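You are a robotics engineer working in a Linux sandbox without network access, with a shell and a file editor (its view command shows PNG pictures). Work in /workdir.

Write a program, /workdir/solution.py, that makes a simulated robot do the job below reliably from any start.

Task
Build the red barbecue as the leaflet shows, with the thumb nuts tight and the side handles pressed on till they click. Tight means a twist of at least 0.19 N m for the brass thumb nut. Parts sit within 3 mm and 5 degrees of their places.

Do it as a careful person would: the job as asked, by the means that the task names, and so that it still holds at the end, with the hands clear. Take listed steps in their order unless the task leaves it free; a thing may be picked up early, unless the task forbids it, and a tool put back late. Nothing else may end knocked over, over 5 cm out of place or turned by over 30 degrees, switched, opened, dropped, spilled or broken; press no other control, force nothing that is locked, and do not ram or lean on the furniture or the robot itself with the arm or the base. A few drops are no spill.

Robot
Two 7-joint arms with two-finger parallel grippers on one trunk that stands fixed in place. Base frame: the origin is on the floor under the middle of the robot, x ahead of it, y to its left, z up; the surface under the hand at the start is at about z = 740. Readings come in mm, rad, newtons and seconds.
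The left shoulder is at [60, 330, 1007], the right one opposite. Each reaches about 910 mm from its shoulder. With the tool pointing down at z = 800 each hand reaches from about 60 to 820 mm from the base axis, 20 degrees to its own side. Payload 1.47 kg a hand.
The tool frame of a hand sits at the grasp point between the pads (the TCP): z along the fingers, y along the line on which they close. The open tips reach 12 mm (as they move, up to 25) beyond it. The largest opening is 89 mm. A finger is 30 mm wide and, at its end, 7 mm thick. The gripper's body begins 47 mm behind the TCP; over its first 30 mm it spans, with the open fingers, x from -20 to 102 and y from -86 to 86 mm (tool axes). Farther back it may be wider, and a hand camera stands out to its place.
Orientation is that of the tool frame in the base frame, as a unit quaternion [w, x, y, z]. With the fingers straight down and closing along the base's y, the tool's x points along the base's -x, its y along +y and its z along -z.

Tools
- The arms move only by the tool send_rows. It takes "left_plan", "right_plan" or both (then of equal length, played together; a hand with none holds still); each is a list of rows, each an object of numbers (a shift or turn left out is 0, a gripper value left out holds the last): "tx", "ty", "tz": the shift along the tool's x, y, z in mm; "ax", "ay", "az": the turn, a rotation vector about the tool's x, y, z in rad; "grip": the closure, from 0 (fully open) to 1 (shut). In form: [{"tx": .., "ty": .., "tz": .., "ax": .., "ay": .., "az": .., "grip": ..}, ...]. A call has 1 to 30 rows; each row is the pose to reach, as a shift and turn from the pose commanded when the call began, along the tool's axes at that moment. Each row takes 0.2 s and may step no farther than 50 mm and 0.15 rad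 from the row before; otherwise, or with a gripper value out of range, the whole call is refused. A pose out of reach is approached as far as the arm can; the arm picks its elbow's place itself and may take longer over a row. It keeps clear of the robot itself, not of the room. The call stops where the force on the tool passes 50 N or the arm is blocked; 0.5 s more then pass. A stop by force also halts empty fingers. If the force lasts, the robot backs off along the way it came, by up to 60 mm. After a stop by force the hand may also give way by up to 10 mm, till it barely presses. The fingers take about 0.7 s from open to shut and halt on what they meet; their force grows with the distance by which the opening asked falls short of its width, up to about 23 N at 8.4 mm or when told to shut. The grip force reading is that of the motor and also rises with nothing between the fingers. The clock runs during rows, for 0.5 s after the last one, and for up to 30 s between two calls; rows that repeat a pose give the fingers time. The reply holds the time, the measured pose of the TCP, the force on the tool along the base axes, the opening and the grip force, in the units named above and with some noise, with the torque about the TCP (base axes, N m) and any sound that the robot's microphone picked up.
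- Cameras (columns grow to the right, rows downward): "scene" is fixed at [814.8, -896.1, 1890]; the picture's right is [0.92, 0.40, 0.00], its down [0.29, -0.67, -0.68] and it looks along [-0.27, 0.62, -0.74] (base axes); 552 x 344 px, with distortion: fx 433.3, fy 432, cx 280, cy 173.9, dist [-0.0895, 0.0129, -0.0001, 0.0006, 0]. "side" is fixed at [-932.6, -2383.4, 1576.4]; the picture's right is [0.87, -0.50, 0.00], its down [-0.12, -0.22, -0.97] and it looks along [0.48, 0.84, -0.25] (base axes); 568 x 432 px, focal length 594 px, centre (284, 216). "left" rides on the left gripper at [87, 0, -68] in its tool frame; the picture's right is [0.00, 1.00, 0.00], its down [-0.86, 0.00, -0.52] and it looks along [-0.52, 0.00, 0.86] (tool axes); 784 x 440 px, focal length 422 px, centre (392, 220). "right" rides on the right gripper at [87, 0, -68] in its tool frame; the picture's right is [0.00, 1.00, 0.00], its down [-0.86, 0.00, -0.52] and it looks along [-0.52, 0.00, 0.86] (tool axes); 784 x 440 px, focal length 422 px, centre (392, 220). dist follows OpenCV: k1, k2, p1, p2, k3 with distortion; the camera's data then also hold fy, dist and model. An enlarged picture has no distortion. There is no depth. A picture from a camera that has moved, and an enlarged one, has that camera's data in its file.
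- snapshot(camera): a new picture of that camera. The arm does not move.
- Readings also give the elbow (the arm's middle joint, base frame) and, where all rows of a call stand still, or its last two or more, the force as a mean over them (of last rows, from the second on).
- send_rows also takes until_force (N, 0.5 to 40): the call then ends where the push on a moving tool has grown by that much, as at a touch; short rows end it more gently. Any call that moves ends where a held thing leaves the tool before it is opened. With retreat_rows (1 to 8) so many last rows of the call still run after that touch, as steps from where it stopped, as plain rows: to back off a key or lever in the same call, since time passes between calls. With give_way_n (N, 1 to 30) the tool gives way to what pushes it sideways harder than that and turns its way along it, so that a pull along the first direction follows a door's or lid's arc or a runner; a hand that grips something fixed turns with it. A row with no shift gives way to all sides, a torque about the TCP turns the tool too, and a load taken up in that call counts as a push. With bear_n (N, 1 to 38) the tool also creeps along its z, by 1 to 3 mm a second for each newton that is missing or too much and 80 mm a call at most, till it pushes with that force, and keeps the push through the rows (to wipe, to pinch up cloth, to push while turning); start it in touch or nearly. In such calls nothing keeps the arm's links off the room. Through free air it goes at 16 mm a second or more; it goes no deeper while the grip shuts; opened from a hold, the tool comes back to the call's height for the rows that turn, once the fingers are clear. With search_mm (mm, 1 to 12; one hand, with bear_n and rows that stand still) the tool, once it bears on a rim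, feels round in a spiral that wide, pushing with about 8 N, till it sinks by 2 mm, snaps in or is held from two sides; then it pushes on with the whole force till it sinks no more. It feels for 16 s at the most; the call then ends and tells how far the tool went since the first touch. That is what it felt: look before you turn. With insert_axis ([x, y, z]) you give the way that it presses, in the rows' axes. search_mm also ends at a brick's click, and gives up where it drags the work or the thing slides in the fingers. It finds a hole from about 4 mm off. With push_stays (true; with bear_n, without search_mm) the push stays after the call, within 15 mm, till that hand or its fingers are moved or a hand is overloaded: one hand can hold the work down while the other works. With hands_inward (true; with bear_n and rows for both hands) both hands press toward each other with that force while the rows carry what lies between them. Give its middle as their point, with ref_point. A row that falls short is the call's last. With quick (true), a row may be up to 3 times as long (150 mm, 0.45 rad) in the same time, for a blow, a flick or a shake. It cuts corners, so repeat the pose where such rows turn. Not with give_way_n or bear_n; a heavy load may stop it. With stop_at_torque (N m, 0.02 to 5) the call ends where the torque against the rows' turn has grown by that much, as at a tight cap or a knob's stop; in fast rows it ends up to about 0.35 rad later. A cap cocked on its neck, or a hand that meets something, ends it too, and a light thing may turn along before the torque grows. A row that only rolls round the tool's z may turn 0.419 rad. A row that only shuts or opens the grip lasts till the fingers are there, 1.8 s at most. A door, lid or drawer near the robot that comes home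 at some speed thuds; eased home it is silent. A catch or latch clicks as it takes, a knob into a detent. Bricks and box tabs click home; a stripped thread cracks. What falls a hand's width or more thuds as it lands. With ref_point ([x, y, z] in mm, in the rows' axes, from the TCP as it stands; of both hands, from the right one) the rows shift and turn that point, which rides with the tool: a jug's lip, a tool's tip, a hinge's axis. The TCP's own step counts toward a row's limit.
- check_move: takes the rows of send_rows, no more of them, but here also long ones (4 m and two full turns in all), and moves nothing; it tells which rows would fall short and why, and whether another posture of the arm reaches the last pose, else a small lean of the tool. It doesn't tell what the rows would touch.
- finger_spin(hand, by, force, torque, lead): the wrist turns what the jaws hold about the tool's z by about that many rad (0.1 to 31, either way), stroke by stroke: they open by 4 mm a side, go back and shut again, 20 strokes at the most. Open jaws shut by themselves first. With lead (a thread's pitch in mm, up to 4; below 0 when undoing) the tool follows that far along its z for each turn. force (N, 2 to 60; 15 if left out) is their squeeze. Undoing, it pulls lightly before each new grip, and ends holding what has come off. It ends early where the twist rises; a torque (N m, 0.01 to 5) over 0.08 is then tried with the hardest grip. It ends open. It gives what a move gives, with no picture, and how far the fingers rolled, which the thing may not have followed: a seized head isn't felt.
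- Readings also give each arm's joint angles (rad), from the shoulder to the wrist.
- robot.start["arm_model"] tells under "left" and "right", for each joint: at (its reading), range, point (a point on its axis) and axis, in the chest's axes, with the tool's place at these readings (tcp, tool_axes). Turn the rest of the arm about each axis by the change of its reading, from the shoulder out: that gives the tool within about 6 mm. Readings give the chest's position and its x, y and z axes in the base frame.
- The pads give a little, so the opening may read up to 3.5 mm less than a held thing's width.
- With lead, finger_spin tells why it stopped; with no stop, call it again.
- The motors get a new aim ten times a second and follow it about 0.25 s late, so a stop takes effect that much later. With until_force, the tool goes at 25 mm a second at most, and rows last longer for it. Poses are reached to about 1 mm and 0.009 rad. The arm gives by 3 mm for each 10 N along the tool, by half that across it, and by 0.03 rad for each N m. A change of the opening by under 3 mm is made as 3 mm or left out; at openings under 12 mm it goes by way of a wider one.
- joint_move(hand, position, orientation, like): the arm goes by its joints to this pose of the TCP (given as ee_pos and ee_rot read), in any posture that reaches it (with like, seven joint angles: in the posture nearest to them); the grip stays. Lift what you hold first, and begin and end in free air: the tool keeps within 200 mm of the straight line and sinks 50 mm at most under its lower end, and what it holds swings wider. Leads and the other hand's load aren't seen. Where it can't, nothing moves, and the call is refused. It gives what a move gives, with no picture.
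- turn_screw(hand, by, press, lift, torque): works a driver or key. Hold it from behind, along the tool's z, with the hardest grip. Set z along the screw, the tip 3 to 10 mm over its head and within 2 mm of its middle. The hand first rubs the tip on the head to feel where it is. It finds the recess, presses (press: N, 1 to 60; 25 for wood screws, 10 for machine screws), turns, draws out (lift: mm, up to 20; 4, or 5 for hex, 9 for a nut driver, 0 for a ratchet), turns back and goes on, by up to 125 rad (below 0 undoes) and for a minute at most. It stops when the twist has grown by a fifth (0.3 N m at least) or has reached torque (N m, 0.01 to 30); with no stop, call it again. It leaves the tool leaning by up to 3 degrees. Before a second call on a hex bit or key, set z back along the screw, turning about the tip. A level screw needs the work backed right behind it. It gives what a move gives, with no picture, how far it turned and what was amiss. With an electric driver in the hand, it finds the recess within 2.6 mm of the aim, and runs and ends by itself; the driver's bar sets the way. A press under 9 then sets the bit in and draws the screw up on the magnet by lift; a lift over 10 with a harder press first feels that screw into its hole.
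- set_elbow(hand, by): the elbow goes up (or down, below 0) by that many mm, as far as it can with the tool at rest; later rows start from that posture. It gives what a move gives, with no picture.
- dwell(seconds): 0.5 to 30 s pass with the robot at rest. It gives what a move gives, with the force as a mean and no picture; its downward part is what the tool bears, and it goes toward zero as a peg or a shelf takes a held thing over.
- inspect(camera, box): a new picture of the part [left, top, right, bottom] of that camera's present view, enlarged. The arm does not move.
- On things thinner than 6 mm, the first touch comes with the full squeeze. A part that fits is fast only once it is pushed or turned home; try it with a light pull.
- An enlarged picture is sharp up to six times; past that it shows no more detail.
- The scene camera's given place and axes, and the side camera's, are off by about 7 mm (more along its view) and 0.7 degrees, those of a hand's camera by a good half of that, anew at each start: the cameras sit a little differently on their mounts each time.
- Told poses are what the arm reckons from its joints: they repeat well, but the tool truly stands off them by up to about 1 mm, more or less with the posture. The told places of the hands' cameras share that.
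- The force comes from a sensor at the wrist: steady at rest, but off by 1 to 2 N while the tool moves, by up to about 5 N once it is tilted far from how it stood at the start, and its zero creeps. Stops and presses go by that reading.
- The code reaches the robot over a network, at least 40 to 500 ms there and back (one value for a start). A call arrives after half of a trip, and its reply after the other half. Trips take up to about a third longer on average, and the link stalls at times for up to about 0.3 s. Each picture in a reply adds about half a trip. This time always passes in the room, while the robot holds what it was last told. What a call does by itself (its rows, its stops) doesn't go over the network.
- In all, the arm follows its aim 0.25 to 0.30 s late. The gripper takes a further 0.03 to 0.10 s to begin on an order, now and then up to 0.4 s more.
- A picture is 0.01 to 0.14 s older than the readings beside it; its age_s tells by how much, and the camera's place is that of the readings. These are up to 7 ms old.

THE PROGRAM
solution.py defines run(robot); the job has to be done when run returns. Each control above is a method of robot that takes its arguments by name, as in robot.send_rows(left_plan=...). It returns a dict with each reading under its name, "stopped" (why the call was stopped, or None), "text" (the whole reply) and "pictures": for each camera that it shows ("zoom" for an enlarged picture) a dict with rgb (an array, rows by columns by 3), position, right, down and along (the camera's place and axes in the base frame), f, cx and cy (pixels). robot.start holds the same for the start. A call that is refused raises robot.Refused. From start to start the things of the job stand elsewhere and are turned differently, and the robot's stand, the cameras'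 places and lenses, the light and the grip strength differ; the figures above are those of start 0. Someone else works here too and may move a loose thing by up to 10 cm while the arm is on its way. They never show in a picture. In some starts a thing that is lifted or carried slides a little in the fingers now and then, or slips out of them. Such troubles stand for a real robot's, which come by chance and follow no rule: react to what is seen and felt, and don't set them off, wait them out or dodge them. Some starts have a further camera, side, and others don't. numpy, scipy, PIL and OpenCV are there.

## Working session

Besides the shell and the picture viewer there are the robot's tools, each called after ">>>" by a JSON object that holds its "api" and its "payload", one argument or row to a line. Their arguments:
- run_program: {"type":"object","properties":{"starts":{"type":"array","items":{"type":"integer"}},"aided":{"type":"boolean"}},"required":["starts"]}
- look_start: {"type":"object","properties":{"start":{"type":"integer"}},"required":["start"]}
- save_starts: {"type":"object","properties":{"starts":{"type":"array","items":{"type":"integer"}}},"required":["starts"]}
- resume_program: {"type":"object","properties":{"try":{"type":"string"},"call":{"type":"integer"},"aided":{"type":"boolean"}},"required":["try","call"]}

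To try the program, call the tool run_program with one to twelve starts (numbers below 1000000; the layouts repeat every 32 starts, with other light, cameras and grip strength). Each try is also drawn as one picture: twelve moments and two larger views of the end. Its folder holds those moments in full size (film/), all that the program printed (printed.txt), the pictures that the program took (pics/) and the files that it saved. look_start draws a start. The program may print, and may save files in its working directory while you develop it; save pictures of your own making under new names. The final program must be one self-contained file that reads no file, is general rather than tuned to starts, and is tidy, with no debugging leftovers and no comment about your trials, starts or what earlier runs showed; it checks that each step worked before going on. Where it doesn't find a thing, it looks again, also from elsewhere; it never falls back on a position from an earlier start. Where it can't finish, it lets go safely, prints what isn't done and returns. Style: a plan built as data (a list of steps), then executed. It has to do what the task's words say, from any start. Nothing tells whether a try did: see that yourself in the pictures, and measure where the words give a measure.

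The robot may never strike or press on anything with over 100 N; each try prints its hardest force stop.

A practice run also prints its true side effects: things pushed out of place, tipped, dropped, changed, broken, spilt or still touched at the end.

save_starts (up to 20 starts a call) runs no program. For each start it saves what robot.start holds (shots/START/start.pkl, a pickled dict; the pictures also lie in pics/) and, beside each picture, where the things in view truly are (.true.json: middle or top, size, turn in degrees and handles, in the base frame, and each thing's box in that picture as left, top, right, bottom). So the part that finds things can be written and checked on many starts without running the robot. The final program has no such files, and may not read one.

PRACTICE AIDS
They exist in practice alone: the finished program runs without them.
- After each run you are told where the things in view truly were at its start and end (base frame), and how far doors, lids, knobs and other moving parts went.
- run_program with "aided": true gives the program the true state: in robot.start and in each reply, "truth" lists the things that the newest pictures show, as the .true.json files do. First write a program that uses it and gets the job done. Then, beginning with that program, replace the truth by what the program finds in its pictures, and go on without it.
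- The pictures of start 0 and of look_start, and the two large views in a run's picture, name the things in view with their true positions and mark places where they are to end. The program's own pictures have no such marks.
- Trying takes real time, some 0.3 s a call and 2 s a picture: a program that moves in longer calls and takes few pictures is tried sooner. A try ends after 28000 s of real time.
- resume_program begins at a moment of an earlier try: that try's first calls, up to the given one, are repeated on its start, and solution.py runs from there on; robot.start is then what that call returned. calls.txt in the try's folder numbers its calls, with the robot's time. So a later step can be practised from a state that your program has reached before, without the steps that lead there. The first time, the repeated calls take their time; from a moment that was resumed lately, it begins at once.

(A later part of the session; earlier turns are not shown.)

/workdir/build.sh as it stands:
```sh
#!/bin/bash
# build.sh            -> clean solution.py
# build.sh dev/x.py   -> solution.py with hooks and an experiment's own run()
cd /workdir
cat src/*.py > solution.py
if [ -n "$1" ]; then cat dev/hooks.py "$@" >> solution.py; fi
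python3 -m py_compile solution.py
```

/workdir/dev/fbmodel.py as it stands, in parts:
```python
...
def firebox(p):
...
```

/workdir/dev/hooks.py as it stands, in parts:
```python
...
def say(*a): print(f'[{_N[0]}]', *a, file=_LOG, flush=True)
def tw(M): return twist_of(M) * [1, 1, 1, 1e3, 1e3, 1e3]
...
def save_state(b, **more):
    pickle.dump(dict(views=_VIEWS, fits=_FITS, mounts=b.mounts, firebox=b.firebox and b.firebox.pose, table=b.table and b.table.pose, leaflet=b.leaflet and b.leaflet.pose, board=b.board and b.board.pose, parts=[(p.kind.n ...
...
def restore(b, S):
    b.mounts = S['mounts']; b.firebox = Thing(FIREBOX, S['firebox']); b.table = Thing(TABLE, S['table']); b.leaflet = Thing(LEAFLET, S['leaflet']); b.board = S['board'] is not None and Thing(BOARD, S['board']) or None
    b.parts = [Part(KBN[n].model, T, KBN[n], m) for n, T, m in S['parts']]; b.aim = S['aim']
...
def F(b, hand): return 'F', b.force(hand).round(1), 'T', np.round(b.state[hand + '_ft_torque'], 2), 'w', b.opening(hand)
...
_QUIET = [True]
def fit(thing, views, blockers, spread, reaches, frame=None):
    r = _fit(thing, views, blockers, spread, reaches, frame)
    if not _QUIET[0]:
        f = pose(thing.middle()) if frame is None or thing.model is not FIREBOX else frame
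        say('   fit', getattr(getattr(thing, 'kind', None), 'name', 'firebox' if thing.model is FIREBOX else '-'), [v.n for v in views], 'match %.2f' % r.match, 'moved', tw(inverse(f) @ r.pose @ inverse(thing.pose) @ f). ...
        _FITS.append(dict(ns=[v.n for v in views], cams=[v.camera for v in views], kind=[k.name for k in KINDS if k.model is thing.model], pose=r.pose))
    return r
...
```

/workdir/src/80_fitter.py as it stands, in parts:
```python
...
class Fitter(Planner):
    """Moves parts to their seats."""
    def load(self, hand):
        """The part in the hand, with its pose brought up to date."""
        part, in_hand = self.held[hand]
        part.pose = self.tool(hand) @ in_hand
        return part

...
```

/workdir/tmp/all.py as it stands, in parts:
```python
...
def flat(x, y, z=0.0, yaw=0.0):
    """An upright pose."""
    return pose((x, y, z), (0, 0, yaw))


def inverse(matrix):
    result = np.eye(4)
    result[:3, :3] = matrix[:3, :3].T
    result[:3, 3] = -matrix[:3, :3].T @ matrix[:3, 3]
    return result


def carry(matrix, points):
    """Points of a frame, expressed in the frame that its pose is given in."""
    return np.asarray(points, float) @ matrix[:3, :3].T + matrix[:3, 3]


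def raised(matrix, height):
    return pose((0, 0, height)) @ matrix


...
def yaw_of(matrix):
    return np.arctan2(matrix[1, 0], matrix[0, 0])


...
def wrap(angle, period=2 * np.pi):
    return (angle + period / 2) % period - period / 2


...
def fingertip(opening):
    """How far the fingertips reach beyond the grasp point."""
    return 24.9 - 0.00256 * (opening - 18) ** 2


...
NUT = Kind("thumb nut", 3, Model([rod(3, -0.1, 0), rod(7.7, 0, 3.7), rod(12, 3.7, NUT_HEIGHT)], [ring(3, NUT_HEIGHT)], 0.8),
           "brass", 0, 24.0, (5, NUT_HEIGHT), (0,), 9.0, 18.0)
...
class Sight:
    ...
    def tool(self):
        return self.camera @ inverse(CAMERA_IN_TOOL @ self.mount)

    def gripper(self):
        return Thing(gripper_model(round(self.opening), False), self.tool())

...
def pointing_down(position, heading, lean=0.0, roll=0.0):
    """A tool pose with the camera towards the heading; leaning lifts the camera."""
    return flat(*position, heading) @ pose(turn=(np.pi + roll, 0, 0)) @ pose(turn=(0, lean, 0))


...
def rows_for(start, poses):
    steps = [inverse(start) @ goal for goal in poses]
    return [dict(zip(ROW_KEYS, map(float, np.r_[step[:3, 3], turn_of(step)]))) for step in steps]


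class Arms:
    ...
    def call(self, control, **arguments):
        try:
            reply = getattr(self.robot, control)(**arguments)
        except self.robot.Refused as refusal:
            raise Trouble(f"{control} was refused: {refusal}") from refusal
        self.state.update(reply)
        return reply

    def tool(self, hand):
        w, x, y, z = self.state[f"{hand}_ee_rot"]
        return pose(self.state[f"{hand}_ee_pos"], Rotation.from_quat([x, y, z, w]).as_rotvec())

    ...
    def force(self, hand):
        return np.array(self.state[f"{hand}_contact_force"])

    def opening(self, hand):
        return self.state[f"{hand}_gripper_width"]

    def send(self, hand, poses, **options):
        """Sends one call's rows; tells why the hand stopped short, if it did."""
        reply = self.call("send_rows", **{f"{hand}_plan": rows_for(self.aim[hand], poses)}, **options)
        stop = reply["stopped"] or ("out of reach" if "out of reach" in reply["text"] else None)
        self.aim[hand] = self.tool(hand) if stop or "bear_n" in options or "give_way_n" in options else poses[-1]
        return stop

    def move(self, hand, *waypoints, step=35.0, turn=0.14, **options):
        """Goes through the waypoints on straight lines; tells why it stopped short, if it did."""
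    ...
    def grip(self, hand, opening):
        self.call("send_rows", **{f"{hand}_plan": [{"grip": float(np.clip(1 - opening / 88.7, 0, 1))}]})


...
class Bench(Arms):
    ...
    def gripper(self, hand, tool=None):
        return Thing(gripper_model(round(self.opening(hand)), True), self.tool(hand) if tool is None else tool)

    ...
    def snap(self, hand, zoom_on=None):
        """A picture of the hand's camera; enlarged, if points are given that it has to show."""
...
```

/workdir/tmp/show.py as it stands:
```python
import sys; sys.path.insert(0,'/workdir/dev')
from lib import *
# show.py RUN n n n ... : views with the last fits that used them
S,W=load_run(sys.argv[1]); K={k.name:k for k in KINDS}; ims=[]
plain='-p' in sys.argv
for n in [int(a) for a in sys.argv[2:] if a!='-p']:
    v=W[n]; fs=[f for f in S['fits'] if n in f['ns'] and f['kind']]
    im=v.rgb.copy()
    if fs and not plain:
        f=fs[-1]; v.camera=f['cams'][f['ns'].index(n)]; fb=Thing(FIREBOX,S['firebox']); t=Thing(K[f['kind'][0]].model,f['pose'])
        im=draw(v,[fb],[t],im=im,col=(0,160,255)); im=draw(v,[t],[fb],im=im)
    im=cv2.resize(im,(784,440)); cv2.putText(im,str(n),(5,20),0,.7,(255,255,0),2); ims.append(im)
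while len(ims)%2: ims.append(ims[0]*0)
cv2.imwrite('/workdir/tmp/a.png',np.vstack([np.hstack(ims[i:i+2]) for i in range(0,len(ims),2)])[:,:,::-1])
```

```bash
cd /workdir && grep -v travel runs/017_start65/dev.txt | cut -c1-700
```

```text
[45] resumed 015_start65 0 80.1 80.2
[45] CHECKPOINT 0 time 80.2 cpu 1 real 0
[45] === STEP 0 left burner
[45] WAY right cost 0.95 lean 0.01 from [ 453. -292.  741.] to [682. 110. 796.] direct
[48]    fit burner [48] match 0.48 moved [ 0.2  1.4  0.2 -0.1  2.8  2.9]
[52] took F [ 0.3  0.4 -0.5] T [-0.05  0.04  0.  ] w 18.8
[58]    fit burner [56, 58] match 0.58 moved [  0.4   0.6   0.3 -69.8  -1.3   3.6]
[58]    fit firebox [56] match 0.69 moved [-0.1 -0.7 -0.7 -5.  -1.8  0.5]
[58]    fit firebox [58] match 0.58 moved [ 1.1 -1.1 -0.5 -2.9 -0.7 -1.5]
[58]    fit - [56, 58] match 0.69 moved [ -0.5  -0.1  -0.4 -13.2  -3.9  -3.5]
[60] send_rows stopped: stopped in row 22 (right hand): the force on the tool changed by as much as was asked | 
[60] lowered: height 0.5 off [ 0.2 -0.   0.7 -1.2 -2.9 -3.2] F [0.3 0.5 0.9] T [-0.06  0.01  0.  ] w 18.8
[65]    fit burner [63, 65] match 0.56 moved [  0.7   0.1   1.9 -11.7  -4.8   6.1]
[65]    fit firebox [63] match 0.66 moved [-0.2 -0.2 -0.6 -2.3 -0.7  1.2]
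[65]    fit firebox [65] match 0.63 moved [ 0.8 -0.1 -0.6 -2.1  0.3 -0.2]
[65]    fit - [63, 65] match 0.66 moved [-0.7 -0.2 -2.3 15.5  7.  -5. ]
[65] RESULT left burner [ 0.1  0.   0.2  2.7 -1.  -2.1]
[65] CHECKPOINT 1 time 109.2 cpu 3 real 26
[65] === STEP 1 middle burner
[65] WAY right cost 0.52 lean -0.19 from [ 464. -366.  742.] to [688.  -8. 796.] direct
[69]    fit burner [69] match 0.38 moved [ 0.1 -0.8 -2.1 -1.3  7.5 -9.5]
[73] took F [-0.2  0.7 -0.1] T [-0.09 -0.07  0.01] w 18.8
[79]    fit burner [77, 79] match 0.47 moved [ 1.6  1.2  3.1 -1.   7.4 -0.7]
[79]    fit firebox [77] match 0.55 moved [-0.3 -0.  -0.4 -2.2 -0.8  0.1]
[79]    fit firebox [79] match 0.64 moved [ 1.4 -1.  -0.3 -2.6  0.3 -1.4]
[79]    fit - [77, 79] match 0.65 moved [-0.9 -0.5 -1.  -5.4 -8.4  2. ]
[81] send_rows stopped: stopped in row 22 (right hand): the force on the tool changed by as much as was asked | 
[81] lowered: height 0.5 off [ 0.6 -0.1  0.5  0.1 -0.4 -4.1] F [0.1 0.6 1.1] T [-0.12 -0.04  0.02] w 18.8
[86]    fit burner [84, 86] match 0.55 moved [ 0.7 -0.1  0.2 26.9  0.1 -2. ]
[86]    fit firebox [84] match 0.56 moved [-0.3 -0.  -0.5 -1.7 -0.6  0.7]
[86]    fit firebox [86] match 0.65 moved [ 1.  -0.9 -0.4 -2.1  0.1 -1.6]
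[86]    fit - [84, 86] match 0.64 moved [ -0.5  -0.5  -0.5 -31.9  -0.9   1.9]
[86] RESULT middle burner [ 0.7 -0.7  0.3 -5.  -0.9 -4.2]
[86] CHECKPOINT 2 time 140.3 cpu 4 real 52
[86] === STEP 2 right burner
[86] WAY right cost 0.53 lean -0.19 from [ 450. -438.  742.] to [ 694. -126.  796.] direct
[91]    fit burner [91] match 0.36 moved [ 0.1 -0.3 -1.9 -0.9  6.6 -6.3]
[95] took F [ 0.1  0.6 -0.5] T [-0.1  -0.01  0.  ] w 18.8
[101]    fit burner [99, 101] match 0.52 moved [   1.7    1.     3.3 -145.8   29.1   -2.8]
[101]    fit firebox [99] match 0.66 moved [-0.1  0.  -0.5 -1.  -1.9 -0.7]
[101]    fit firebox [101] match 0.66 moved [ 0.8 -0.5  0.2 -1.2  0.1 -0.1]
[101]    fit - [99, 101] match 0.60 moved [ -0.5  -0.4  -0.6 -35.9  -7.1   6. ]
[105]    fit burner [103, 105] match 0.52 moved [ 0.6  0.1 -0.5 -9.6  5.2 -4.2]
[105]    fit firebox [103] match 0.55 moved [-0.4 -0.3 -0.4 -4.  -0.3  0.7]
[105]    fit firebox [105] match 0.66 moved [ 0.8 -0.5  0.1 -0.8  0.3 -1.1]
[105]    fit - [103, 105] match 0.59 moved [-0.5 -0.7 -0.3 -1.4 -5.7  4.3]
[107] send_rows stopped: stopped in row 21 (right hand): the force on the tool changed by as much as was asked | 
[107] lowered: height 0.8 off [ 0.2  0.7  1.   0.  -3.2  2.8] F [0.4 0.9 1.3] T [-0.21  0.02  0.04] w 18.8
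[112]    fit burner [110, 112] match 0.53 moved [ 0.5  0.2 -0.6 -4.7  1.4  3.7]
[112]    fit firebox [110] match 0.55 moved [-0.  -0.3 -0.5 -3.  -1.5 -0.2]
[112]    fit firebox [112] match 0.67 moved [ 0.7 -0.8 -0.  -1.5  0.8 -0.8]
[112]    fit - [110, 112] match 0.65 moved [ -0.5  -0.1  -0.  -11.   -0.4  -4.4]
[112] RESULT right burner [  0.1   0.5   0.2 -15.6  -1.4   2.1]
[112] CHECKPOINT 3 time 172.8 cpu 6 real 75
[112] === STEP 3 left thumb nut
[112] WAY right cost 1.75 lean 0.00 from [ 637. -295.  745.] to [367.   0. 740.] HALT
[117]    fit_nut match 0.79 [ 639.  -294.5  741.2] tilt 0.04
[117] WAY right cost 1.75 lean -0.02 from [ 639. -294.  741.] to [367.   0. 740.] HALT
[121]    fit thumb nut [121] match 0.74 moved [ 1.   1.  -0.9 -0.5  0.3 -0.6]
[125] took F [ 0.1  0.9 -0.5] T [-0.13  0.   -0.01] w 24.9
[129] send_rows stopped: stopped in row 10 (right hand): the force on the tool changed by as much as was asked | 
[129] lowered: height 0.1 off [ 0.1  0.5  0.1  0.   0.  -0.3] F [0.1 0.6 0.3] T [-0.08 -0.04 -0.01] w 24.9
[131] WAY left cost 0.50 lean -0.00 from [367.  -0. 740.] to [682. 110. 798.] direct
[137]    fit_nut match 0.84 [363.7   1.1 741. ] tilt 0.05
[137] WAY left cost 0.50 lean 0.03 from [364.   1. 741.] to [682. 110. 798.] direct
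[142]    fit thumb nut [142] match 0.82 moved [ 1.7  0.1 -0.4 -0.3 -0.9 -1.9]
[146] took F [ 0.2 -0.2 -0.8] T [0.03 0.05 0.01] w 24.4
[152]    fit thumb nut [150, 152] match 0.67 moved [-1.6 -0.4 -1.1  9.7 64.1 -3.7]
[152]    fit firebox [150] match 0.58 moved [ 0.2 -1.  -0.2  1.5 -0.3 -0.4]
[152]    fit firebox [152] match 0.63 moved [-0.2 -0.7  0.2 -0.5 -1.6  2.4]
[152]    fit - [150, 152] match 0.80 moved [ -0.4   0.4   1.1   2.3 -13.2  -0.3]
[154] send_rows stopped: stopped in row 7 (left hand): the force on the tool changed by as much as was asked | 
[154] lowered: height 8.0 off [-0.2  0.   8.   3.1  0.7  3.1] F [-0.4  0.1 -0.5] T [-0.02  0.    0.01] w 24.4
[155] finger_spin stopped: the grip shut on nothing | fingers rolled: 3.491 / strokes: 2 / stopped: the grip shut on nothing
[161]    fit thumb nut [158, 161] match 0.68 moved [ 0.6 -0.2 -7.8 -4.5 51.1 -3.9]
[161]    fit firebox [158] match 0.69 moved [ 0.2  0.3  0.9 -0.7  0.7 -3.3]
[161]    fit firebox [161] match 0.68 moved [ 0.8 -0.4 -0.3 -0.8 -3.3 -3.4]
[161]    fit - [158, 161] match 0.80 moved [ 0.   0.1 -1.   4.4 17.9  3.1]
[161] RESULT left thumb nut [   0.6   -0.2    6.7   13.2   30.6 -127. ]
[161] CHECKPOINT 4 time 293.2 cpu 27 real 193
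[161] === STEP 4 middle thumb nut
[161] WAY right cost 1.02 lean 0.00 from [ 260. -549.  741.] to [688.  -8. 798.] direct
[165]    fit_nut match 0.77 [ 259.4 -548.6  741.4] tilt 0.02
[165] WAY right cost 1.01 lean 0.01 from [ 259. -549.  741.] to [688.  -8. 798.] direct
[168]    fit thumb nut [168] match 0.77 moved [ 0.1 -0.1 -0.9 -0.3  0.2 -4.7]
[172] took F [0.3 0.7 0.2] T [-0.12  0.03 -0.02] w 24.9
[180]    fit thumb nut [178, 180] match 0.71 moved [-0.   1.2  0.3 -8.3 30.7 -1.1]
[180]    fit firebox [178] match 0.53 moved [-1.4 -0.4 -1.4  3.1  1.1 -3.6]
[180]    fit firebox [180] match 0.66 moved [-0.1  0.1  0.5 -1.5  3.7 -3.6]
[180]    fit - [178, 180] match 0.77 moved [-1.1 -1.2 -0.4  0.3 -4.4  0.3]
[182] send_rows stopped: stopped in row 7 (right hand): the force on the tool changed by as much as was asked | 
[182] lowered: height 7.3 off [-0.4  0.2  7.3  0.7  2.5 -3.8] F [-0.3 -0.3  0.3] T [-0.05 -0.02 -0.03] w 24.4
[183] finger_spin stopped: the grip shut on nothing | fingers rolled: 2.461 / strokes: 3 / stopped: the grip shut on nothing
[188]    fit thumb nut [186, 188] match 0.19 moved [  -0.5    2.7    4.9 -206.3  161.7   21.5]
[188]    fit firebox [186] match 0.18 moved [ 1.1 -0.4 -1.2 -3.7 -2.5  6.6]
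[188]    fit firebox [188] match 0.19 moved [-0.1 -0.5  2.1  1.1  1.  -6.2]
[188]    fit - [186, 188] match 0.26 moved [  1.5  -1.   -0.1  -2.7 -27.1  -0.4]
[188] RESULT middle thumb nut [ -4.1   3.7  12.8 -53.6 253.6  -8.1]
[188] CHECKPOINT 5 time 396.4 cpu 29 real 265
[188] === STEP 5 right thumb nut
[188] WAY right cost 0.71 lean 0.00 from [ 360. -570.  755.] to [ 694. -126.  798.] direct
[193]    fit_nut match 0.77 [ 359.3 -570.   755.6] tilt 0.04
[193] WAY right cost 0.69 lean -0.01 from [ 359. -570.  756.] to [ 694. -126.  798.] direct
[196]    fit thumb nut [196] match 0.76 moved [ 0.6  0.4 -0.4  0.5  0.  -1.4]
[200] took F [ 0.1  0.  -0.2] T [ 0.    0.   -0.04] w 25.2
[206]    fit thumb nut [204, 206] match 0.72 moved [ 0.1  1.3 -0.5 39.1  2.9 -2.6]
[206]    fit firebox [204] match 0.17 moved [-0.2  0.7 -0.   3.8  5.   2.3]
[206]    fit firebox [206] match 0.18 moved [-0.4 -0.1 -0.3 -1.8  0.9 -4. ]
[206]    fit - [204, 206] match 0.80 moved [ -0.1  -0.2   0.    9.8 -10.9   0.2]
[208] send_rows stopped: stopped in row 6 (right hand): the force on the tool changed by as much as was asked | 
[208] lowered: height 11.9 off [ 0.5  0.2 11.9 -1.4 -1.2 -3.1] F [ 0.2 -0.2  0.7] T [ 0.02 -0.01 -0.03] w 25.2
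[209] finger_spin stopped: the grip shut on nothing | fingers rolled: 2.618 / strokes: 2 / stopped: the grip shut on nothing
[214]    fit thumb nut [212, 214] match 0.26 moved [   2.6    1.6   -1.9 -166.4 -210.9   55.2]
[214]    fit firebox [212] match 0.13 moved [-0.3 -0.6 -1.7  3.6 -2.4  1.1]
[214]    fit firebox [214] match 0.19 moved [ 0.1  0.3  0.5 -0.2 -0.4  1.2]
[214]    fit - [212, 214] match 0.31 moved [  0.1  -0.2  -0.8  -1.8 -26.8   5.6]
[214] RESULT right thumb nut [   3.8   -3.1    9.3 -258.7  -85.4   52.8]
[214] CHECKPOINT 6 time 452.3 cpu 31 real 308
```

```bash
cd /workdir && python3 tmp/show.py 017 150 152 158 161 178 180 186 188; grep -n -B2 -A3 finger_spin runs/017_start65/calls.txt | head -30; ls runs/017_start65/film
```

```text
153-153 260.0 s send_rows
154-154 262.0 s send_rows
155:155 286.0 s finger_spin
156-156 287.5 s send_rows
157-157 289.3 s send_rows
158-158 289.4 s snapshot
--
181-181 326.6 s send_rows
182-182 328.7 s send_rows
183:183 389.5 s finger_spin
184-184 390.8 s send_rows
185-185 392.4 s send_rows
186-186 392.5 s snapshot
--
207-207 426.1 s send_rows
208-208 427.9 s send_rows
209:209 448.1 s finger_spin
210-210 449.3 s send_rows
211-211 450.9 s send_rows
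212-212 451.0 s snapshot
00_80s.png
01_94s.png
02_112s.png
03_126s.png
04_145s.png
05_161s.png
06_201s.png
07_225s.png
08_250s.png
09_303s.png
10_411s.png
11_452s.png
```

View /workdir/tmp/a.png

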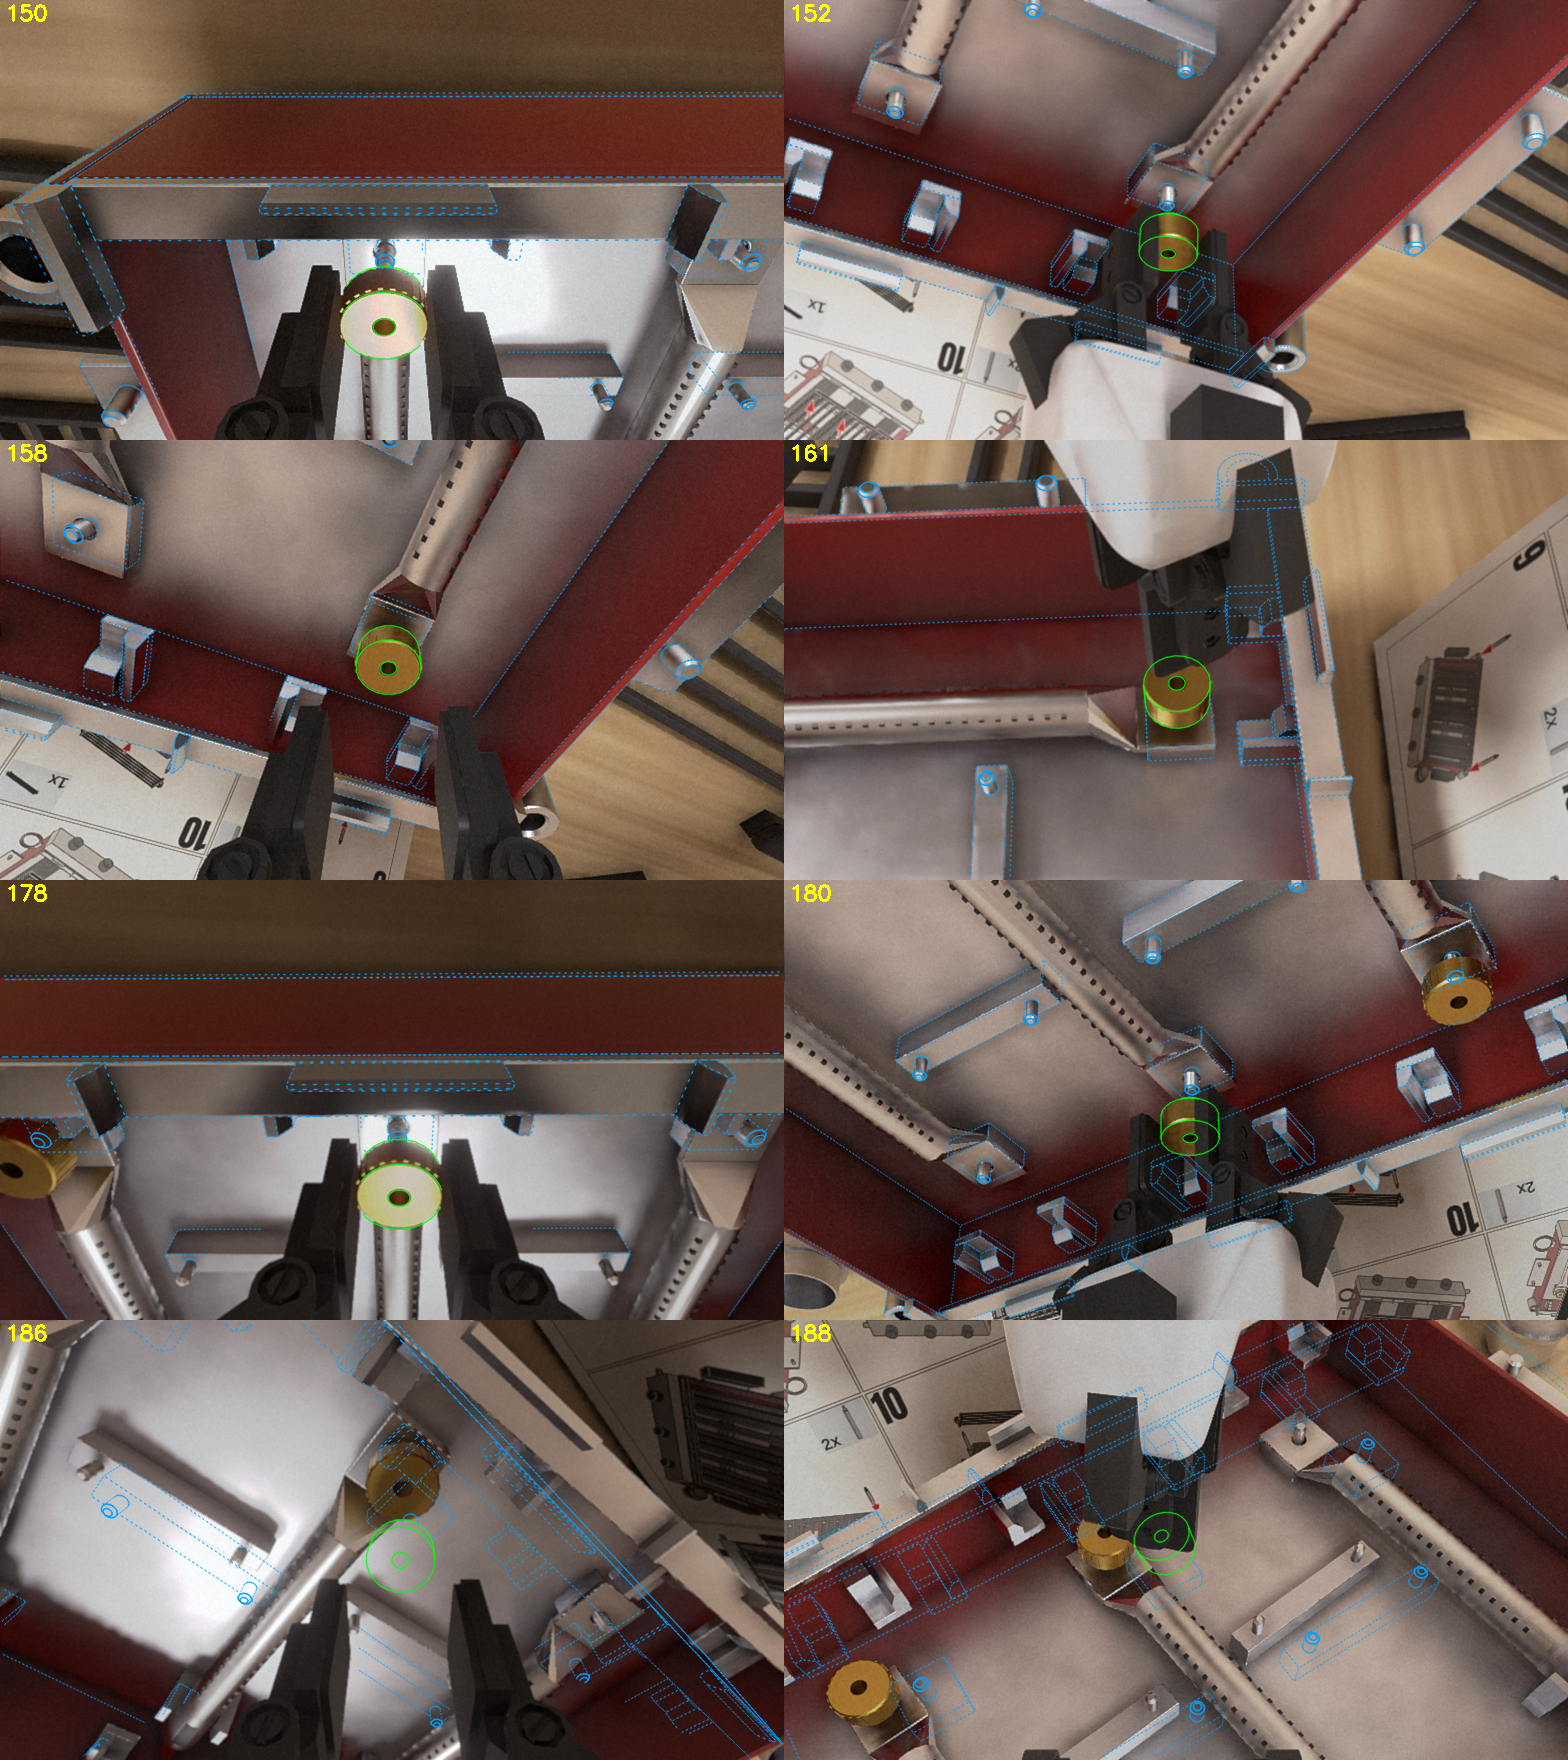

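```bash
cd /workdir
cat > dev/x_nut1.py <<'E'

def run(robot):
    b = Fitter(robot); S = pickle.load(open('/workdir/runs/017_start65/ck.pkl', 'rb'))[3]; aim = dict(b.aim); restore(b, S); b.aim = aim
    h = 'left'; T0 = b.aim[h]; Fb = b.firebox.pose
    say('tool in firebox', tw(inverse(Fb) @ T0), *F(b, h))
    b.grip(h, 30); b.call('dwell', seconds=0.5); f0 = b.force(h); say('open', *F(b, h))
    for dz in (0, -2, -4, -6, -8):
        base = raised(T0, dz); b.move(h, base, step=2)
        for sign in (1, -1):
            out = []
            for k in range(1, 17):
                stop = b.send(h, [base @ flat(0, 0, 0, sign * 0.1 * k)] * 2)
                f = b.force(h) - f0; out.append('%.1f' % np.linalg.norm(f))
                if np.linalg.norm(f) > 2.5 or stop: out.append(str((inverse(Fb)[:3, :3] @ f).round(1)) + str(np.round(b.state[h + '_ft_torque'], 2))); break
            say('dz', dz, 'tip z %.1f' % (carry(inverse(Fb) @ b.tool(h), (0, 0, fingertip(30)))[2]), 'sign', sign, 'k', k, ' '.join(out))
            b.move(h, base, turn=0.3)
    save_state(b)
E
./build.sh dev/x_nut1.py
```

```text
(no output)
```

>>> {"api": "resume_program", "payload": {
  "try": "017_start65",
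  "call": 154
}}

```text
start 65: the program ran to its end; ended at 312 s after 47 calls; force stops 0; side effects: none; picture: runs/018_start65/film.png
truly, at the start (base frame, mm): red firebox middle [591.0, -23.0, 796.0], turned -87.0 degrees; short burner tube middle [368.0, -307.0, 749.0], turned -81.0 degrees; short heat tent middle [588.0, -492.0, 750.0], turned -3.0 degrees; narrow iron grate middle [386.0, 309.0, 746.0], turned -94.0 degrees; short burner tube middle [379.0, -375.0, 749.0], turned -85.0 degrees; short heat tent middle [681.0, -478.0, 750.0], turned -3.0 degrees; narrow iron grate middle [424.0, 467.0, 746.0], turned -90.0 degrees; short burner tube middle [365.0, -451.0, 749.0], turned -82.0 degrees; short heat tent middle [844.0, -482.0, 750.0], turned -47.0 degrees; narrow iron grate middle [635.0, 363.0, 746.0], turned -4.0 degrees; flame channel middle [339.0, 200.0, 747.0], turned 2.0 degrees; rack post middle [494.0, -523.0, 806.0], turned -88.0 degrees; flame channel middle [393.0, -104.0, 747.0], turned -110.0 degrees; rack post middle [496.0, -573.0, 806.0], turned -88.0 degrees; warming rack middle [302.0, -40.0, 748.0], turned -90.0 degrees; grease cup middle [754.0, -315.0, 761.0], turned 99.0 degrees
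truly, at the end (base frame, mm): red firebox middle [591.0, -23.0, 796.0], turned -87.0 degrees; short burner tube middle [595.0, 104.0, 805.0], turned -87.0 degrees; short heat tent middle [588.0, -492.0, 750.0], turned -3.0 degrees; narrow iron grate middle [386.0, 309.0, 746.0], turned -94.0 degrees; short burner tube middle [603.0, -13.0, 805.0], turned -87.0 degrees; short heat tent middle [681.0, -478.0, 750.0], turned -3.0 degrees; narrow iron grate middle [424.0, 467.0, 746.0], turned -90.0 degrees; short burner tube middle [608.0, -130.0, 805.0], turned -87.0 degrees; short heat tent middle [844.0, -482.0, 750.0], turned -47.0 degrees; narrow iron grate middle [635.0, 363.0, 746.0], turned -4.0 degrees; flame channel middle [339.0, 200.0, 747.0], turned 2.0 degrees; rack post middle [494.0, -523.0, 806.0], turned -88.0 degrees; flame channel middle [393.0, -104.0, 747.0], turned -110.0 degrees; rack post middle [496.0, -573.0, 806.0], turned -88.0 degrees; warming rack middle [302.0, -40.0, 748.0], turned -90.0 degrees; grease cup middle [754.0, -315.0, 761.0], turned 99.0 degrees
```

```bash
cd /workdir && cut -c1-300 runs/018_start65/dev.txt
```

```text
[0] tool in firebox [  82.91  118.43   94.6  3125.47    4.83   74.38] F [-0.1  0.2 -0.4] T [-0.06  0.07 -0.01] w 24.4
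[2] dwell stopped: None | 
[2] open F [-0.1  0.1 -0.4] T [-0.02  0.    0.  ] w 30.4
[6] dz 0 tip z 70.0 sign 1 k 3 0.5 1.8 6.1 [-5.4  2.5  1.3][0.02 0.14 0.16]
[10] dz 0 tip z 70.0 sign -1 k 3 0.2 1.6 4.3 [-4.2 -0.6  0.6][-0.04  0.04 -0.09]
[15] dz -2 tip z 67.9 sign 1 k 3 0.7 0.3 6.3 [-5.8  1.8  1.7][0.12 0.12 0.15]
[19] dz -2 tip z 68.0 sign -1 k 3 0.5 0.5 3.6 [-3.5 -0.9  0.6][-0.05  0.05 -0.08]
[24] dz -4 tip z 66.0 sign 1 k 3 0.5 0.4 5.7 [-5.   2.3  1.6][-0.01  0.1   0.14]
[28] dz -4 tip z 66.2 sign -1 k 3 0.3 0.3 4.2 [-3.9 -1.4  0.6][-0.04  0.03 -0.09]
[33] dz -6 tip z 64.2 sign 1 k 3 0.2 0.4 5.2 [-4.6  1.8  1.4][0.04 0.02 0.12]
[37] dz -6 tip z 63.8 sign -1 k 3 0.2 0.4 2.7 [-2.3 -1.5  0.3][-0.04  0.01 -0.07]
[42] dz -8 tip z 62.4 sign 1 k 3 0.3 0.2 4.1 [-3.4  2.   1.3][0.04 0.06 0.12]
[46] dz -8 tip z 62.2 sign -1 k 3 0.1 0.7 3.6 [-3.3 -0.9  1.3][-0.05  0.01 -0.08]
```

```bash
cd /workdir
cat > dev/x_nut2.py <<'E'

def run(robot):
    b = Fitter(robot); S = pickle.load(open('/workdir/runs/017_start65/ck.pkl', 'rb'))[3]; aim = dict(b.aim); restore(b, S); b.aim = aim
    h = 'left'; Fb = b.firebox.pose; _QUIET[0] = False
    axis = flat(*b.aim[h][:2, 3], 0, yaw_of(Fb))
    nut = [p for p in b.parts if p.kind is NUT][0]; nut.pose = raised(axis, 740 + 66)
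    def at(a, tip=69.5, d=9.0): return axis @ flat(0, 0, 0, a) @ pointing_down((-d, 0, 740 + tip + fingertip(24)), 0)
    def wrench():
        f = b.force(h); t = np.array(b.state[h + '_ft_torque']) + np.cross(b.tool(h)[:3, 3] - axis[:3, 3] - (0, 0, 810), f) / 1000
        return (Fb[:3, :3].T @ f).round(1), t[2].round(3)
    b.grip(h, 29); b.move(h, at(0), step=4)
    for sign in (1, -1):
        out = []
        for k in range(3, 9):
            b.send(h, [at(sign * 0.1 * k - sign * 0.2), at(sign * 0.1 * k - sign * 0.1)] + [at(sign * 0.1 * k)] * 2); out.append('%.1f' % np.linalg.norm(wrench()[0]))
            if np.linalg.norm(wrench()[0]) > 2.5: out.append(str(wrench())); break
        say('sign', sign, 'k', k, *out); b.move(h, at(0))
    A = 0.42; total = 0; b.move(h, at(A))
    def rows(poses, grips):
        r = rows_for(b.aim[h], poses)
        for row, g in zip(r, grips): row['grip'] = g
        return r
    op = 1 - 29 / 88.7
    for n in range(70):
        t0 = b.state['time']
        poses = [at(A)] + [at(a) for a in np.linspace(A, -A, 7)[1:]] + [at(-A)]
        r = b.call('send_rows', left_plan=rows(poses, [1.0] * 8), stop_at_torque=0.12); b.aim[h] = b.tool(h) if r['stopped'] else poses[-1]
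        turned = A - wrap(yaw_of(inverse(axis) @ b.tool(h))); total += turned
        say('stroke', n, 'turned %.2f total %.1f' % (turned, total), *wrench(), 'w', b.opening(h), 'dt %.1f' % (b.state['time'] - t0))
        if r['stopped']: break
        poses = [at(-A)] + [at(a) for a in np.linspace(-A, A, 7)[1:]]
        b.call('send_rows', left_plan=rows(poses, [op] * 7)); b.aim[h] = poses[-1]
        if n % 8 == 0:
            views = [b.snap(h), b.snap('right')]; bl = [b.firebox, views[0].gripper()]
            nut.pose = fit(nut, views, bl, (1, 1, 3, .03, .03, .03), (2, 1, .5)).pose; say('nut', tw(inverse(Fb) @ nut.pose).round(1), 'open', *wrench())
    a = yaw_of(inverse(axis) @ b.tool(h))
    for k in range(1, 12):
        b.move(h, at(a - 0.03 * k)); b.call('dwell', seconds=0.5); say('tighten', k, '%.3f' % (a - yaw_of(inverse(axis) @ b.tool(h))), *wrench(), b.opening(h))
        if wrench()[1] > 0.4 or a - 0.03 * k < -A - 0.05: break
    b.grip(h, 29); b.move(h, raised(b.aim[h], 40))
    views = [b.snap(h), b.snap('right')]; nut.pose = fit(nut, views, [b.firebox, views[0].gripper()], (1, 1, 3, .03, .03, .03), (2, 1, .5)).pose; say('nut', tw(inverse(Fb) @ nut.pose).round(1))
    save_state(b)
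E
./build.sh dev/x_nut2.py
```

```text
(no output)
```

>>> {"api": "resume_program", "payload": {
  "try": "017_start65",
  "call": 154
}}

```text
start 65: the program ran to its end; ended at 505 s after 125 calls; force stops 0; side effects: none; picture: runs/019_start65/film.png
truly, at the start (base frame, mm): red firebox middle [591.0, -23.0, 796.0], turned -87.0 degrees; short burner tube middle [368.0, -307.0, 749.0], turned -81.0 degrees; short heat tent middle [588.0, -492.0, 750.0], turned -3.0 degrees; narrow iron grate middle [386.0, 309.0, 746.0], turned -94.0 degrees; short burner tube middle [379.0, -375.0, 749.0], turned -85.0 degrees; short heat tent middle [681.0, -478.0, 750.0], turned -3.0 degrees; narrow iron grate middle [424.0, 467.0, 746.0], turned -90.0 degrees; short burner tube middle [365.0, -451.0, 749.0], turned -82.0 degrees; short heat tent middle [844.0, -482.0, 750.0], turned -47.0 degrees; narrow iron grate middle [635.0, 363.0, 746.0], turned -4.0 degrees; flame channel middle [339.0, 200.0, 747.0], turned 2.0 degrees; rack post middle [494.0, -523.0, 806.0], turned -88.0 degrees; flame channel middle [393.0, -104.0, 747.0], turned -110.0 degrees; rack post middle [496.0, -573.0, 806.0], turned -88.0 degrees; warming rack middle [302.0, -40.0, 748.0], turned -90.0 degrees; grease cup middle [754.0, -315.0, 761.0], turned 99.0 degrees
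truly, at the end (base frame, mm): red firebox middle [591.0, -23.0, 796.0], turned -87.0 degrees; short burner tube middle [595.0, 105.0, 804.0], turned -87.0 degrees; short heat tent middle [588.0, -492.0, 750.0], turned -3.0 degrees; narrow iron grate middle [386.0, 309.0, 746.0], turned -94.0 degrees; short burner tube middle [602.0, -13.0, 805.0], turned -87.0 degrees; short heat tent middle [681.0, -478.0, 750.0], turned -3.0 degrees; narrow iron grate middle [424.0, 467.0, 746.0], turned -90.0 degrees; short burner tube middle [608.0, -130.0, 805.0], turned -87.0 degrees; short heat tent middle [844.0, -482.0, 750.0], turned -47.0 degrees; narrow iron grate middle [635.0, 363.0, 746.0], turned -4.0 degrees; flame channel middle [339.0, 200.0, 747.0], turned 2.0 degrees; rack post middle [494.0, -523.0, 806.0], turned -88.0 degrees; flame channel middle [393.0, -104.0, 747.0], turned -110.0 degrees; rack post middle [496.0, -573.0, 806.0], turned -88.0 degrees; warming rack middle [302.0, -40.0, 748.0], turned -90.0 degrees; grease cup middle [754.0, -315.0, 761.0], turned 99.0 degrees
```

```bash
cd /workdir && grep -v "dwell\|  fit" runs/019_start65/dev.txt | cut -c1-200; cat runs/019_start65/printed.txt
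```

```text
[6] sign 1 k 6 0.3 0.7 0.5 2.9 (array([1.7, 1.9, 1.3]), np.float64(-0.054))
[12] sign -1 k 7 0.5 0.3 0.5 1.7 4.0 (array([ 2. , -2.7,  2.2]), np.float64(0.089))
[15] stroke 0 turned 0.84 total 0.8 [ 1.3 -2.7 -0.6] 0.027 w 24.9 dt 2.5
[18] nut [ 82.9 117.7  64.3   3.    0.2   2.2] open [ 0.5  0.2 -0.6] 0.011
[19] stroke 1 turned 0.84 total 1.7 [-0.8 -1.4  0.2] -0.027 w 24.9 dt 3.2
[21] stroke 2 turned 0.84 total 2.5 [-0.4 -1.1 -0.3] 0.02 w 24.1 dt 2.4
[23] stroke 3 turned 0.84 total 3.4 [-1.4 -1.1 -0.3] -0.017 w 24.9 dt 2.4
[25] stroke 4 turned 0.84 total 4.2 [-1.1 -1.4  0.1] -0.015 w 24.9 dt 2.4
[27] stroke 5 turned 0.84 total 5.0 [ 1.6 -1.9 -0.7] 0.04 w 24.9 dt 2.4
[29] stroke 6 turned 0.84 total 5.9 [ 2.  -2.1 -0.4] 0.04 w 24.9 dt 2.5
[31] stroke 7 turned 0.84 total 6.7 [ 2.9 -2.3 -0.4] 0.02 w 24.1 dt 2.5
[33] stroke 8 turned 0.84 total 7.6 [ 1.3 -2.6 -0.4] 0.026 w 24.9 dt 2.6
[36] nut [ 82.7 117.6  63.2  -8.8  -0.2  -3.1] open [ 0.5 -0.  -0.5] 0.012
[37] stroke 9 turned 0.84 total 8.4 [-2.3 -1.2  0.5] 0.027 w 24.9 dt 2.7
[39] stroke 10 turned 0.84 total 9.3 [ 1.8 -2.2 -0.6] 0.021 w 24.4 dt 2.5
[41] stroke 11 turned 0.84 total 10.1 [-1.3 -1.6 -0.4] 0.006 w 24.9 dt 2.5
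[43] stroke 12 turned 0.84 total 10.9 [ 2.1 -2.4 -0.4] 0.022 w 24.4 dt 2.4
[45] stroke 13 turned 0.84 total 11.8 [-0.9 -1.6 -0.2] -0.006 w 24.9 dt 2.4
[47] stroke 14 turned 0.84 total 12.6 [-1.2 -1.6  0. ] -0.004 w 24.9 dt 2.5
[49] stroke 15 turned 0.84 total 13.5 [-1.3 -2.  -0.4] 0.02 w 24.4 dt 2.5
[51] stroke 16 turned 0.84 total 14.3 [-1.2 -1.5 -0.7] 0.006 w 24.9 dt 2.5
[54] nut [ 83.  117.6  62.  -12.2  -3.6  -5.2] open [-0.2  0.  -0.3] -0.001
[55] stroke 17 turned 0.84 total 15.1 [ 1.2 -2.3 -0.5] 0.023 w 24.4 dt 2.8
[57] stroke 18 turned 0.84 total 16.0 [-1.5 -1.2 -0.4] -0.026 w 24.9 dt 2.4
[59] stroke 19 turned 0.84 total 16.8 [-1.2 -1.6 -0.3] -0.013 w 24.9 dt 2.4
[61] stroke 20 turned 0.84 total 17.6 [ 1.7 -2.4 -0.4] 0.022 w 24.4 dt 2.5
[63] stroke 21 turned 0.84 total 18.5 [ 1.7 -2.5 -0.3] 0.024 w 24.9 dt 2.5
[65] stroke 22 turned 0.84 total 19.3 [ 1.6 -2.5 -0.5] 0.024 w 24.4 dt 2.9
[67] stroke 23 turned 0.84 total 20.2 [-1.2 -1.4 -0.1] -0.025 w 24.9 dt 2.4
[69] stroke 24 turned 0.84 total 21.0 [ 1.2 -3.  -0.4] 0.049 w 24.9 dt 2.4
[72] nut [ 82.8 117.7  61.   -0.3  -0.8  -2.2] open [-0.2 -0.1 -0.4] 0.01
[73] stroke 25 turned 0.84 total 21.9 [-1.3 -2.3 -0.4] 0.011 w 24.4 dt 2.8
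[75] stroke 26 turned 0.84 total 22.7 [-1.4 -1.5 -0.1] -0.014 w 24.9 dt 2.4
[77] stroke 27 turned 0.84 total 23.5 [-0.7 -2.1 -0.4] -0.013 w 24.4 dt 2.4
[79] stroke 28 turned 0.84 total 24.4 [ 1.5 -2.2 -0.6] 0.031 w 24.9 dt 2.9
[81] stroke 29 turned 0.84 total 25.2 [ 0.9 -2.6 -0.5] 0.037 w 24.9 dt 2.4
[83] stroke 30 turned 0.84 total 26.1 [-1.2 -1.2 -0.2] -0.026 w 24.4 dt 2.4
[85] stroke 31 turned 0.84 total 26.9 [-1.1 -1.9 -0.1] -0.012 w 24.9 dt 2.4
[87] stroke 32 turned 0.84 total 27.7 [-1.  -2.  -0.3] -0.012 w 24.4 dt 2.5
[90] nut [ 82.9 117.7  59.8  -2.5   3.   -1.3] open [-0.  -0.  -0.1] 0.01
[91] stroke 33 turned 0.84 total 28.6 [ 1.4 -2.2 -0.4] 0.001 w 24.9 dt 3.0
[93] stroke 34 turned 0.84 total 29.4 [ 1.9 -2.5 -0.4] 0.023 w 24.9 dt 2.5
[95] stroke 35 turned 0.84 total 30.3 [ 2.5 -2.5 -0.6] 0.011 w 24.1 dt 2.6
[97] stroke 36 turned 0.84 total 31.1 [-1.1 -1.5 -0.1] -0.005 w 24.9 dt 2.4
[99] stroke 37 turned 0.84 total 31.9 [-1.5 -1.9  0. ] -0.011 w 24.9 dt 2.5
[101] stroke 38 turned 0.84 total 32.8 [-1.2 -1.7 -0.1] -0.013 w 24.4 dt 2.5
[103] stroke 39 turned 0.84 total 33.6 [-1.3 -1.5  0.1] -0.014 w 24.9 dt 2.5
[105] stroke 40 turned 0.84 total 34.5 [-0.8 -0.9 -0.3] -0.001 w 24.1 dt 2.5
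[108] nut [ 82.8 117.8  58.6  -9.3  -2.4  -4.1] open [ 0.2 -0.2 -0.2] 0.022
[109] stroke 41 turned 0.84 total 35.3 [-1.1 -2.   0. ] -0.022 w 24.9 dt 2.8
[111] stroke 42 turned 0.84 total 36.1 [-0.9 -1.7  0.1] -0.016 w 24.9 dt 2.5
[113] stroke 43 turned 0.84 total 37.0 [ 1.7 -2.2 -0.4] 0.041 w 24.4 dt 2.4
[115] send_rows stopped: stopped in row 8 (left hand): the torque grew by the amount asked | 
[115] stroke 44 turned 0.83 total 37.8 [-0.3 -1.5 -0.2] -0.038 w 24.9 dt 2.5
[117] tighten 1 0.024 [ 2.8 -2.5 -0.2] 0.07 24.9
[119] tighten 2 0.055 [ 1.  -2.7 -0.3] 0.077 24.9
[121] tighten 3 0.088 [ 1.7 -3.1 -0.2] 0.027 24.9
[125] nut [ 82.9 118.1  58.1   1.1 -17.2  -4. ]
```

```bash
cd /workdir
sed -n 266,272p runs/019_start65/calls.txt
cat > dev/x_nut3.py <<'E'

def run(robot):
    b = Fitter(robot); S = pickle.load(open('/workdir/runs/017_start65/ck.pkl', 'rb'))[3]; aim = dict(b.aim); restore(b, S); b.aim = aim
    h = 'left'; Fb = b.firebox.pose
    axis = flat(*carry(b.aim[h], (9, 0, 0))[:2], 0, yaw_of(Fb))
    def at(a, tip=69.5, d=9.0): return axis @ flat(0, 0, 0, a) @ pointing_down((-d, 0, 740 + tip + fingertip(24)), 0)
    def wrench(r=None):
        f = b.force(h); t0 = np.array(b.state[h + '_ft_torque']); t = t0 + np.cross(b.tool(h)[:3, 3] - axis[:3, 3] - (0, 0, 810), f) / 1000
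        return (Fb[:3, :3].T @ f).round(1), 'raw %.3f about nut %.3f' % (t0[2], t[2])
    for n in range(4):
        b.grip(h, 29); b.move(h, at(0.42)); b.grip(h, 0); b.send(h, [b.aim[h]] * 3); say('start', *wrench())
        for a in np.arange(0.42, -0.43, -0.07)[1:]:
            b.send(h, [at(a)] * 3); say(n, '%.2f %.3f' % (a, wrap(yaw_of(inverse(axis) @ b.tool(h)))), *wrench(), b.opening(h), b.state[h + '_grasp_force'])
    say(b.state['text'])
    b.grip(h, 29); b.move(h, raised(b.aim[h], 40)); b.snap(h)
    save_state(b)
E
./build.sh dev/x_nut3.py
```

```text
266 489.0 s send_rows
267 491.4 s send_rows
268 493.7 s send_rows
269 496.2 s send_rows
270 497.2 s send_rows
271 498.3 s dwell
272 499.3 s send_rows
```

>>> {"api": "resume_program", "payload": {
  "try": "019_start65",
  "call": 269
}}

```text
start 65: the program ran to its end; ended at 581 s after 67 calls; force stops 0; side effects: none; picture: runs/020_start65/film.png
truly, at the start (base frame, mm): red firebox middle [591.0, -23.0, 796.0], turned -87.0 degrees; short burner tube middle [368.0, -307.0, 749.0], turned -81.0 degrees; short heat tent middle [588.0, -492.0, 750.0], turned -3.0 degrees; narrow iron grate middle [386.0, 309.0, 746.0], turned -94.0 degrees; short burner tube middle [379.0, -375.0, 749.0], turned -85.0 degrees; short heat tent middle [681.0, -478.0, 750.0], turned -3.0 degrees; narrow iron grate middle [424.0, 467.0, 746.0], turned -90.0 degrees; short burner tube middle [365.0, -451.0, 749.0], turned -82.0 degrees; short heat tent middle [844.0, -482.0, 750.0], turned -47.0 degrees; narrow iron grate middle [635.0, 363.0, 746.0], turned -4.0 degrees; flame channel middle [339.0, 200.0, 747.0], turned 2.0 degrees; rack post middle [494.0, -523.0, 806.0], turned -88.0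 degrees; flame channel middle [393.0, -104.0, 747.0], turned -110.0 degrees; rack post middle [496.0, -573.0, 806.0], turned -88.0 degrees; warming rack middle [302.0, -40.0, 748.0], turned -90.0 degrees; grease cup middle [754.0, -315.0, 761.0], turned 99.0 degrees
truly, at the end (base frame, mm): red firebox middle [591.0, -23.0, 796.0], turned -87.0 degrees; short burner tube middle [595.0, 105.0, 804.0], turned -87.0 degrees; short heat tent middle [588.0, -492.0, 750.0], turned -3.0 degrees; narrow iron grate middle [386.0, 309.0, 746.0], turned -94.0 degrees; short burner tube middle [602.0, -13.0, 805.0], turned -87.0 degrees; short heat tent middle [681.0, -478.0, 750.0], turned -3.0 degrees; narrow iron grate middle [424.0, 467.0, 746.0], turned -90.0 degrees; short burner tube middle [608.0, -130.0, 805.0], turned -87.0 degrees; short heat tent middle [844.0, -482.0, 750.0], turned -47.0 degrees; narrow iron grate middle [635.0, 363.0, 746.0], turned -4.0 degrees; flame channel middle [339.0, 200.0, 747.0], turned 2.0 degrees; rack post middle [494.0, -523.0, 806.0], turned -88.0 degrees; flame channel middle [393.0, -104.0, 747.0], turned -110.0 degrees; rack post middle [496.0, -573.0, 806.0], turned -88.0 degrees; warming rack middle [302.0, -40.0, 748.0], turned -90.0 degrees; grease cup middle [754.0, -315.0, 761.0], turned 99.0 degrees
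```

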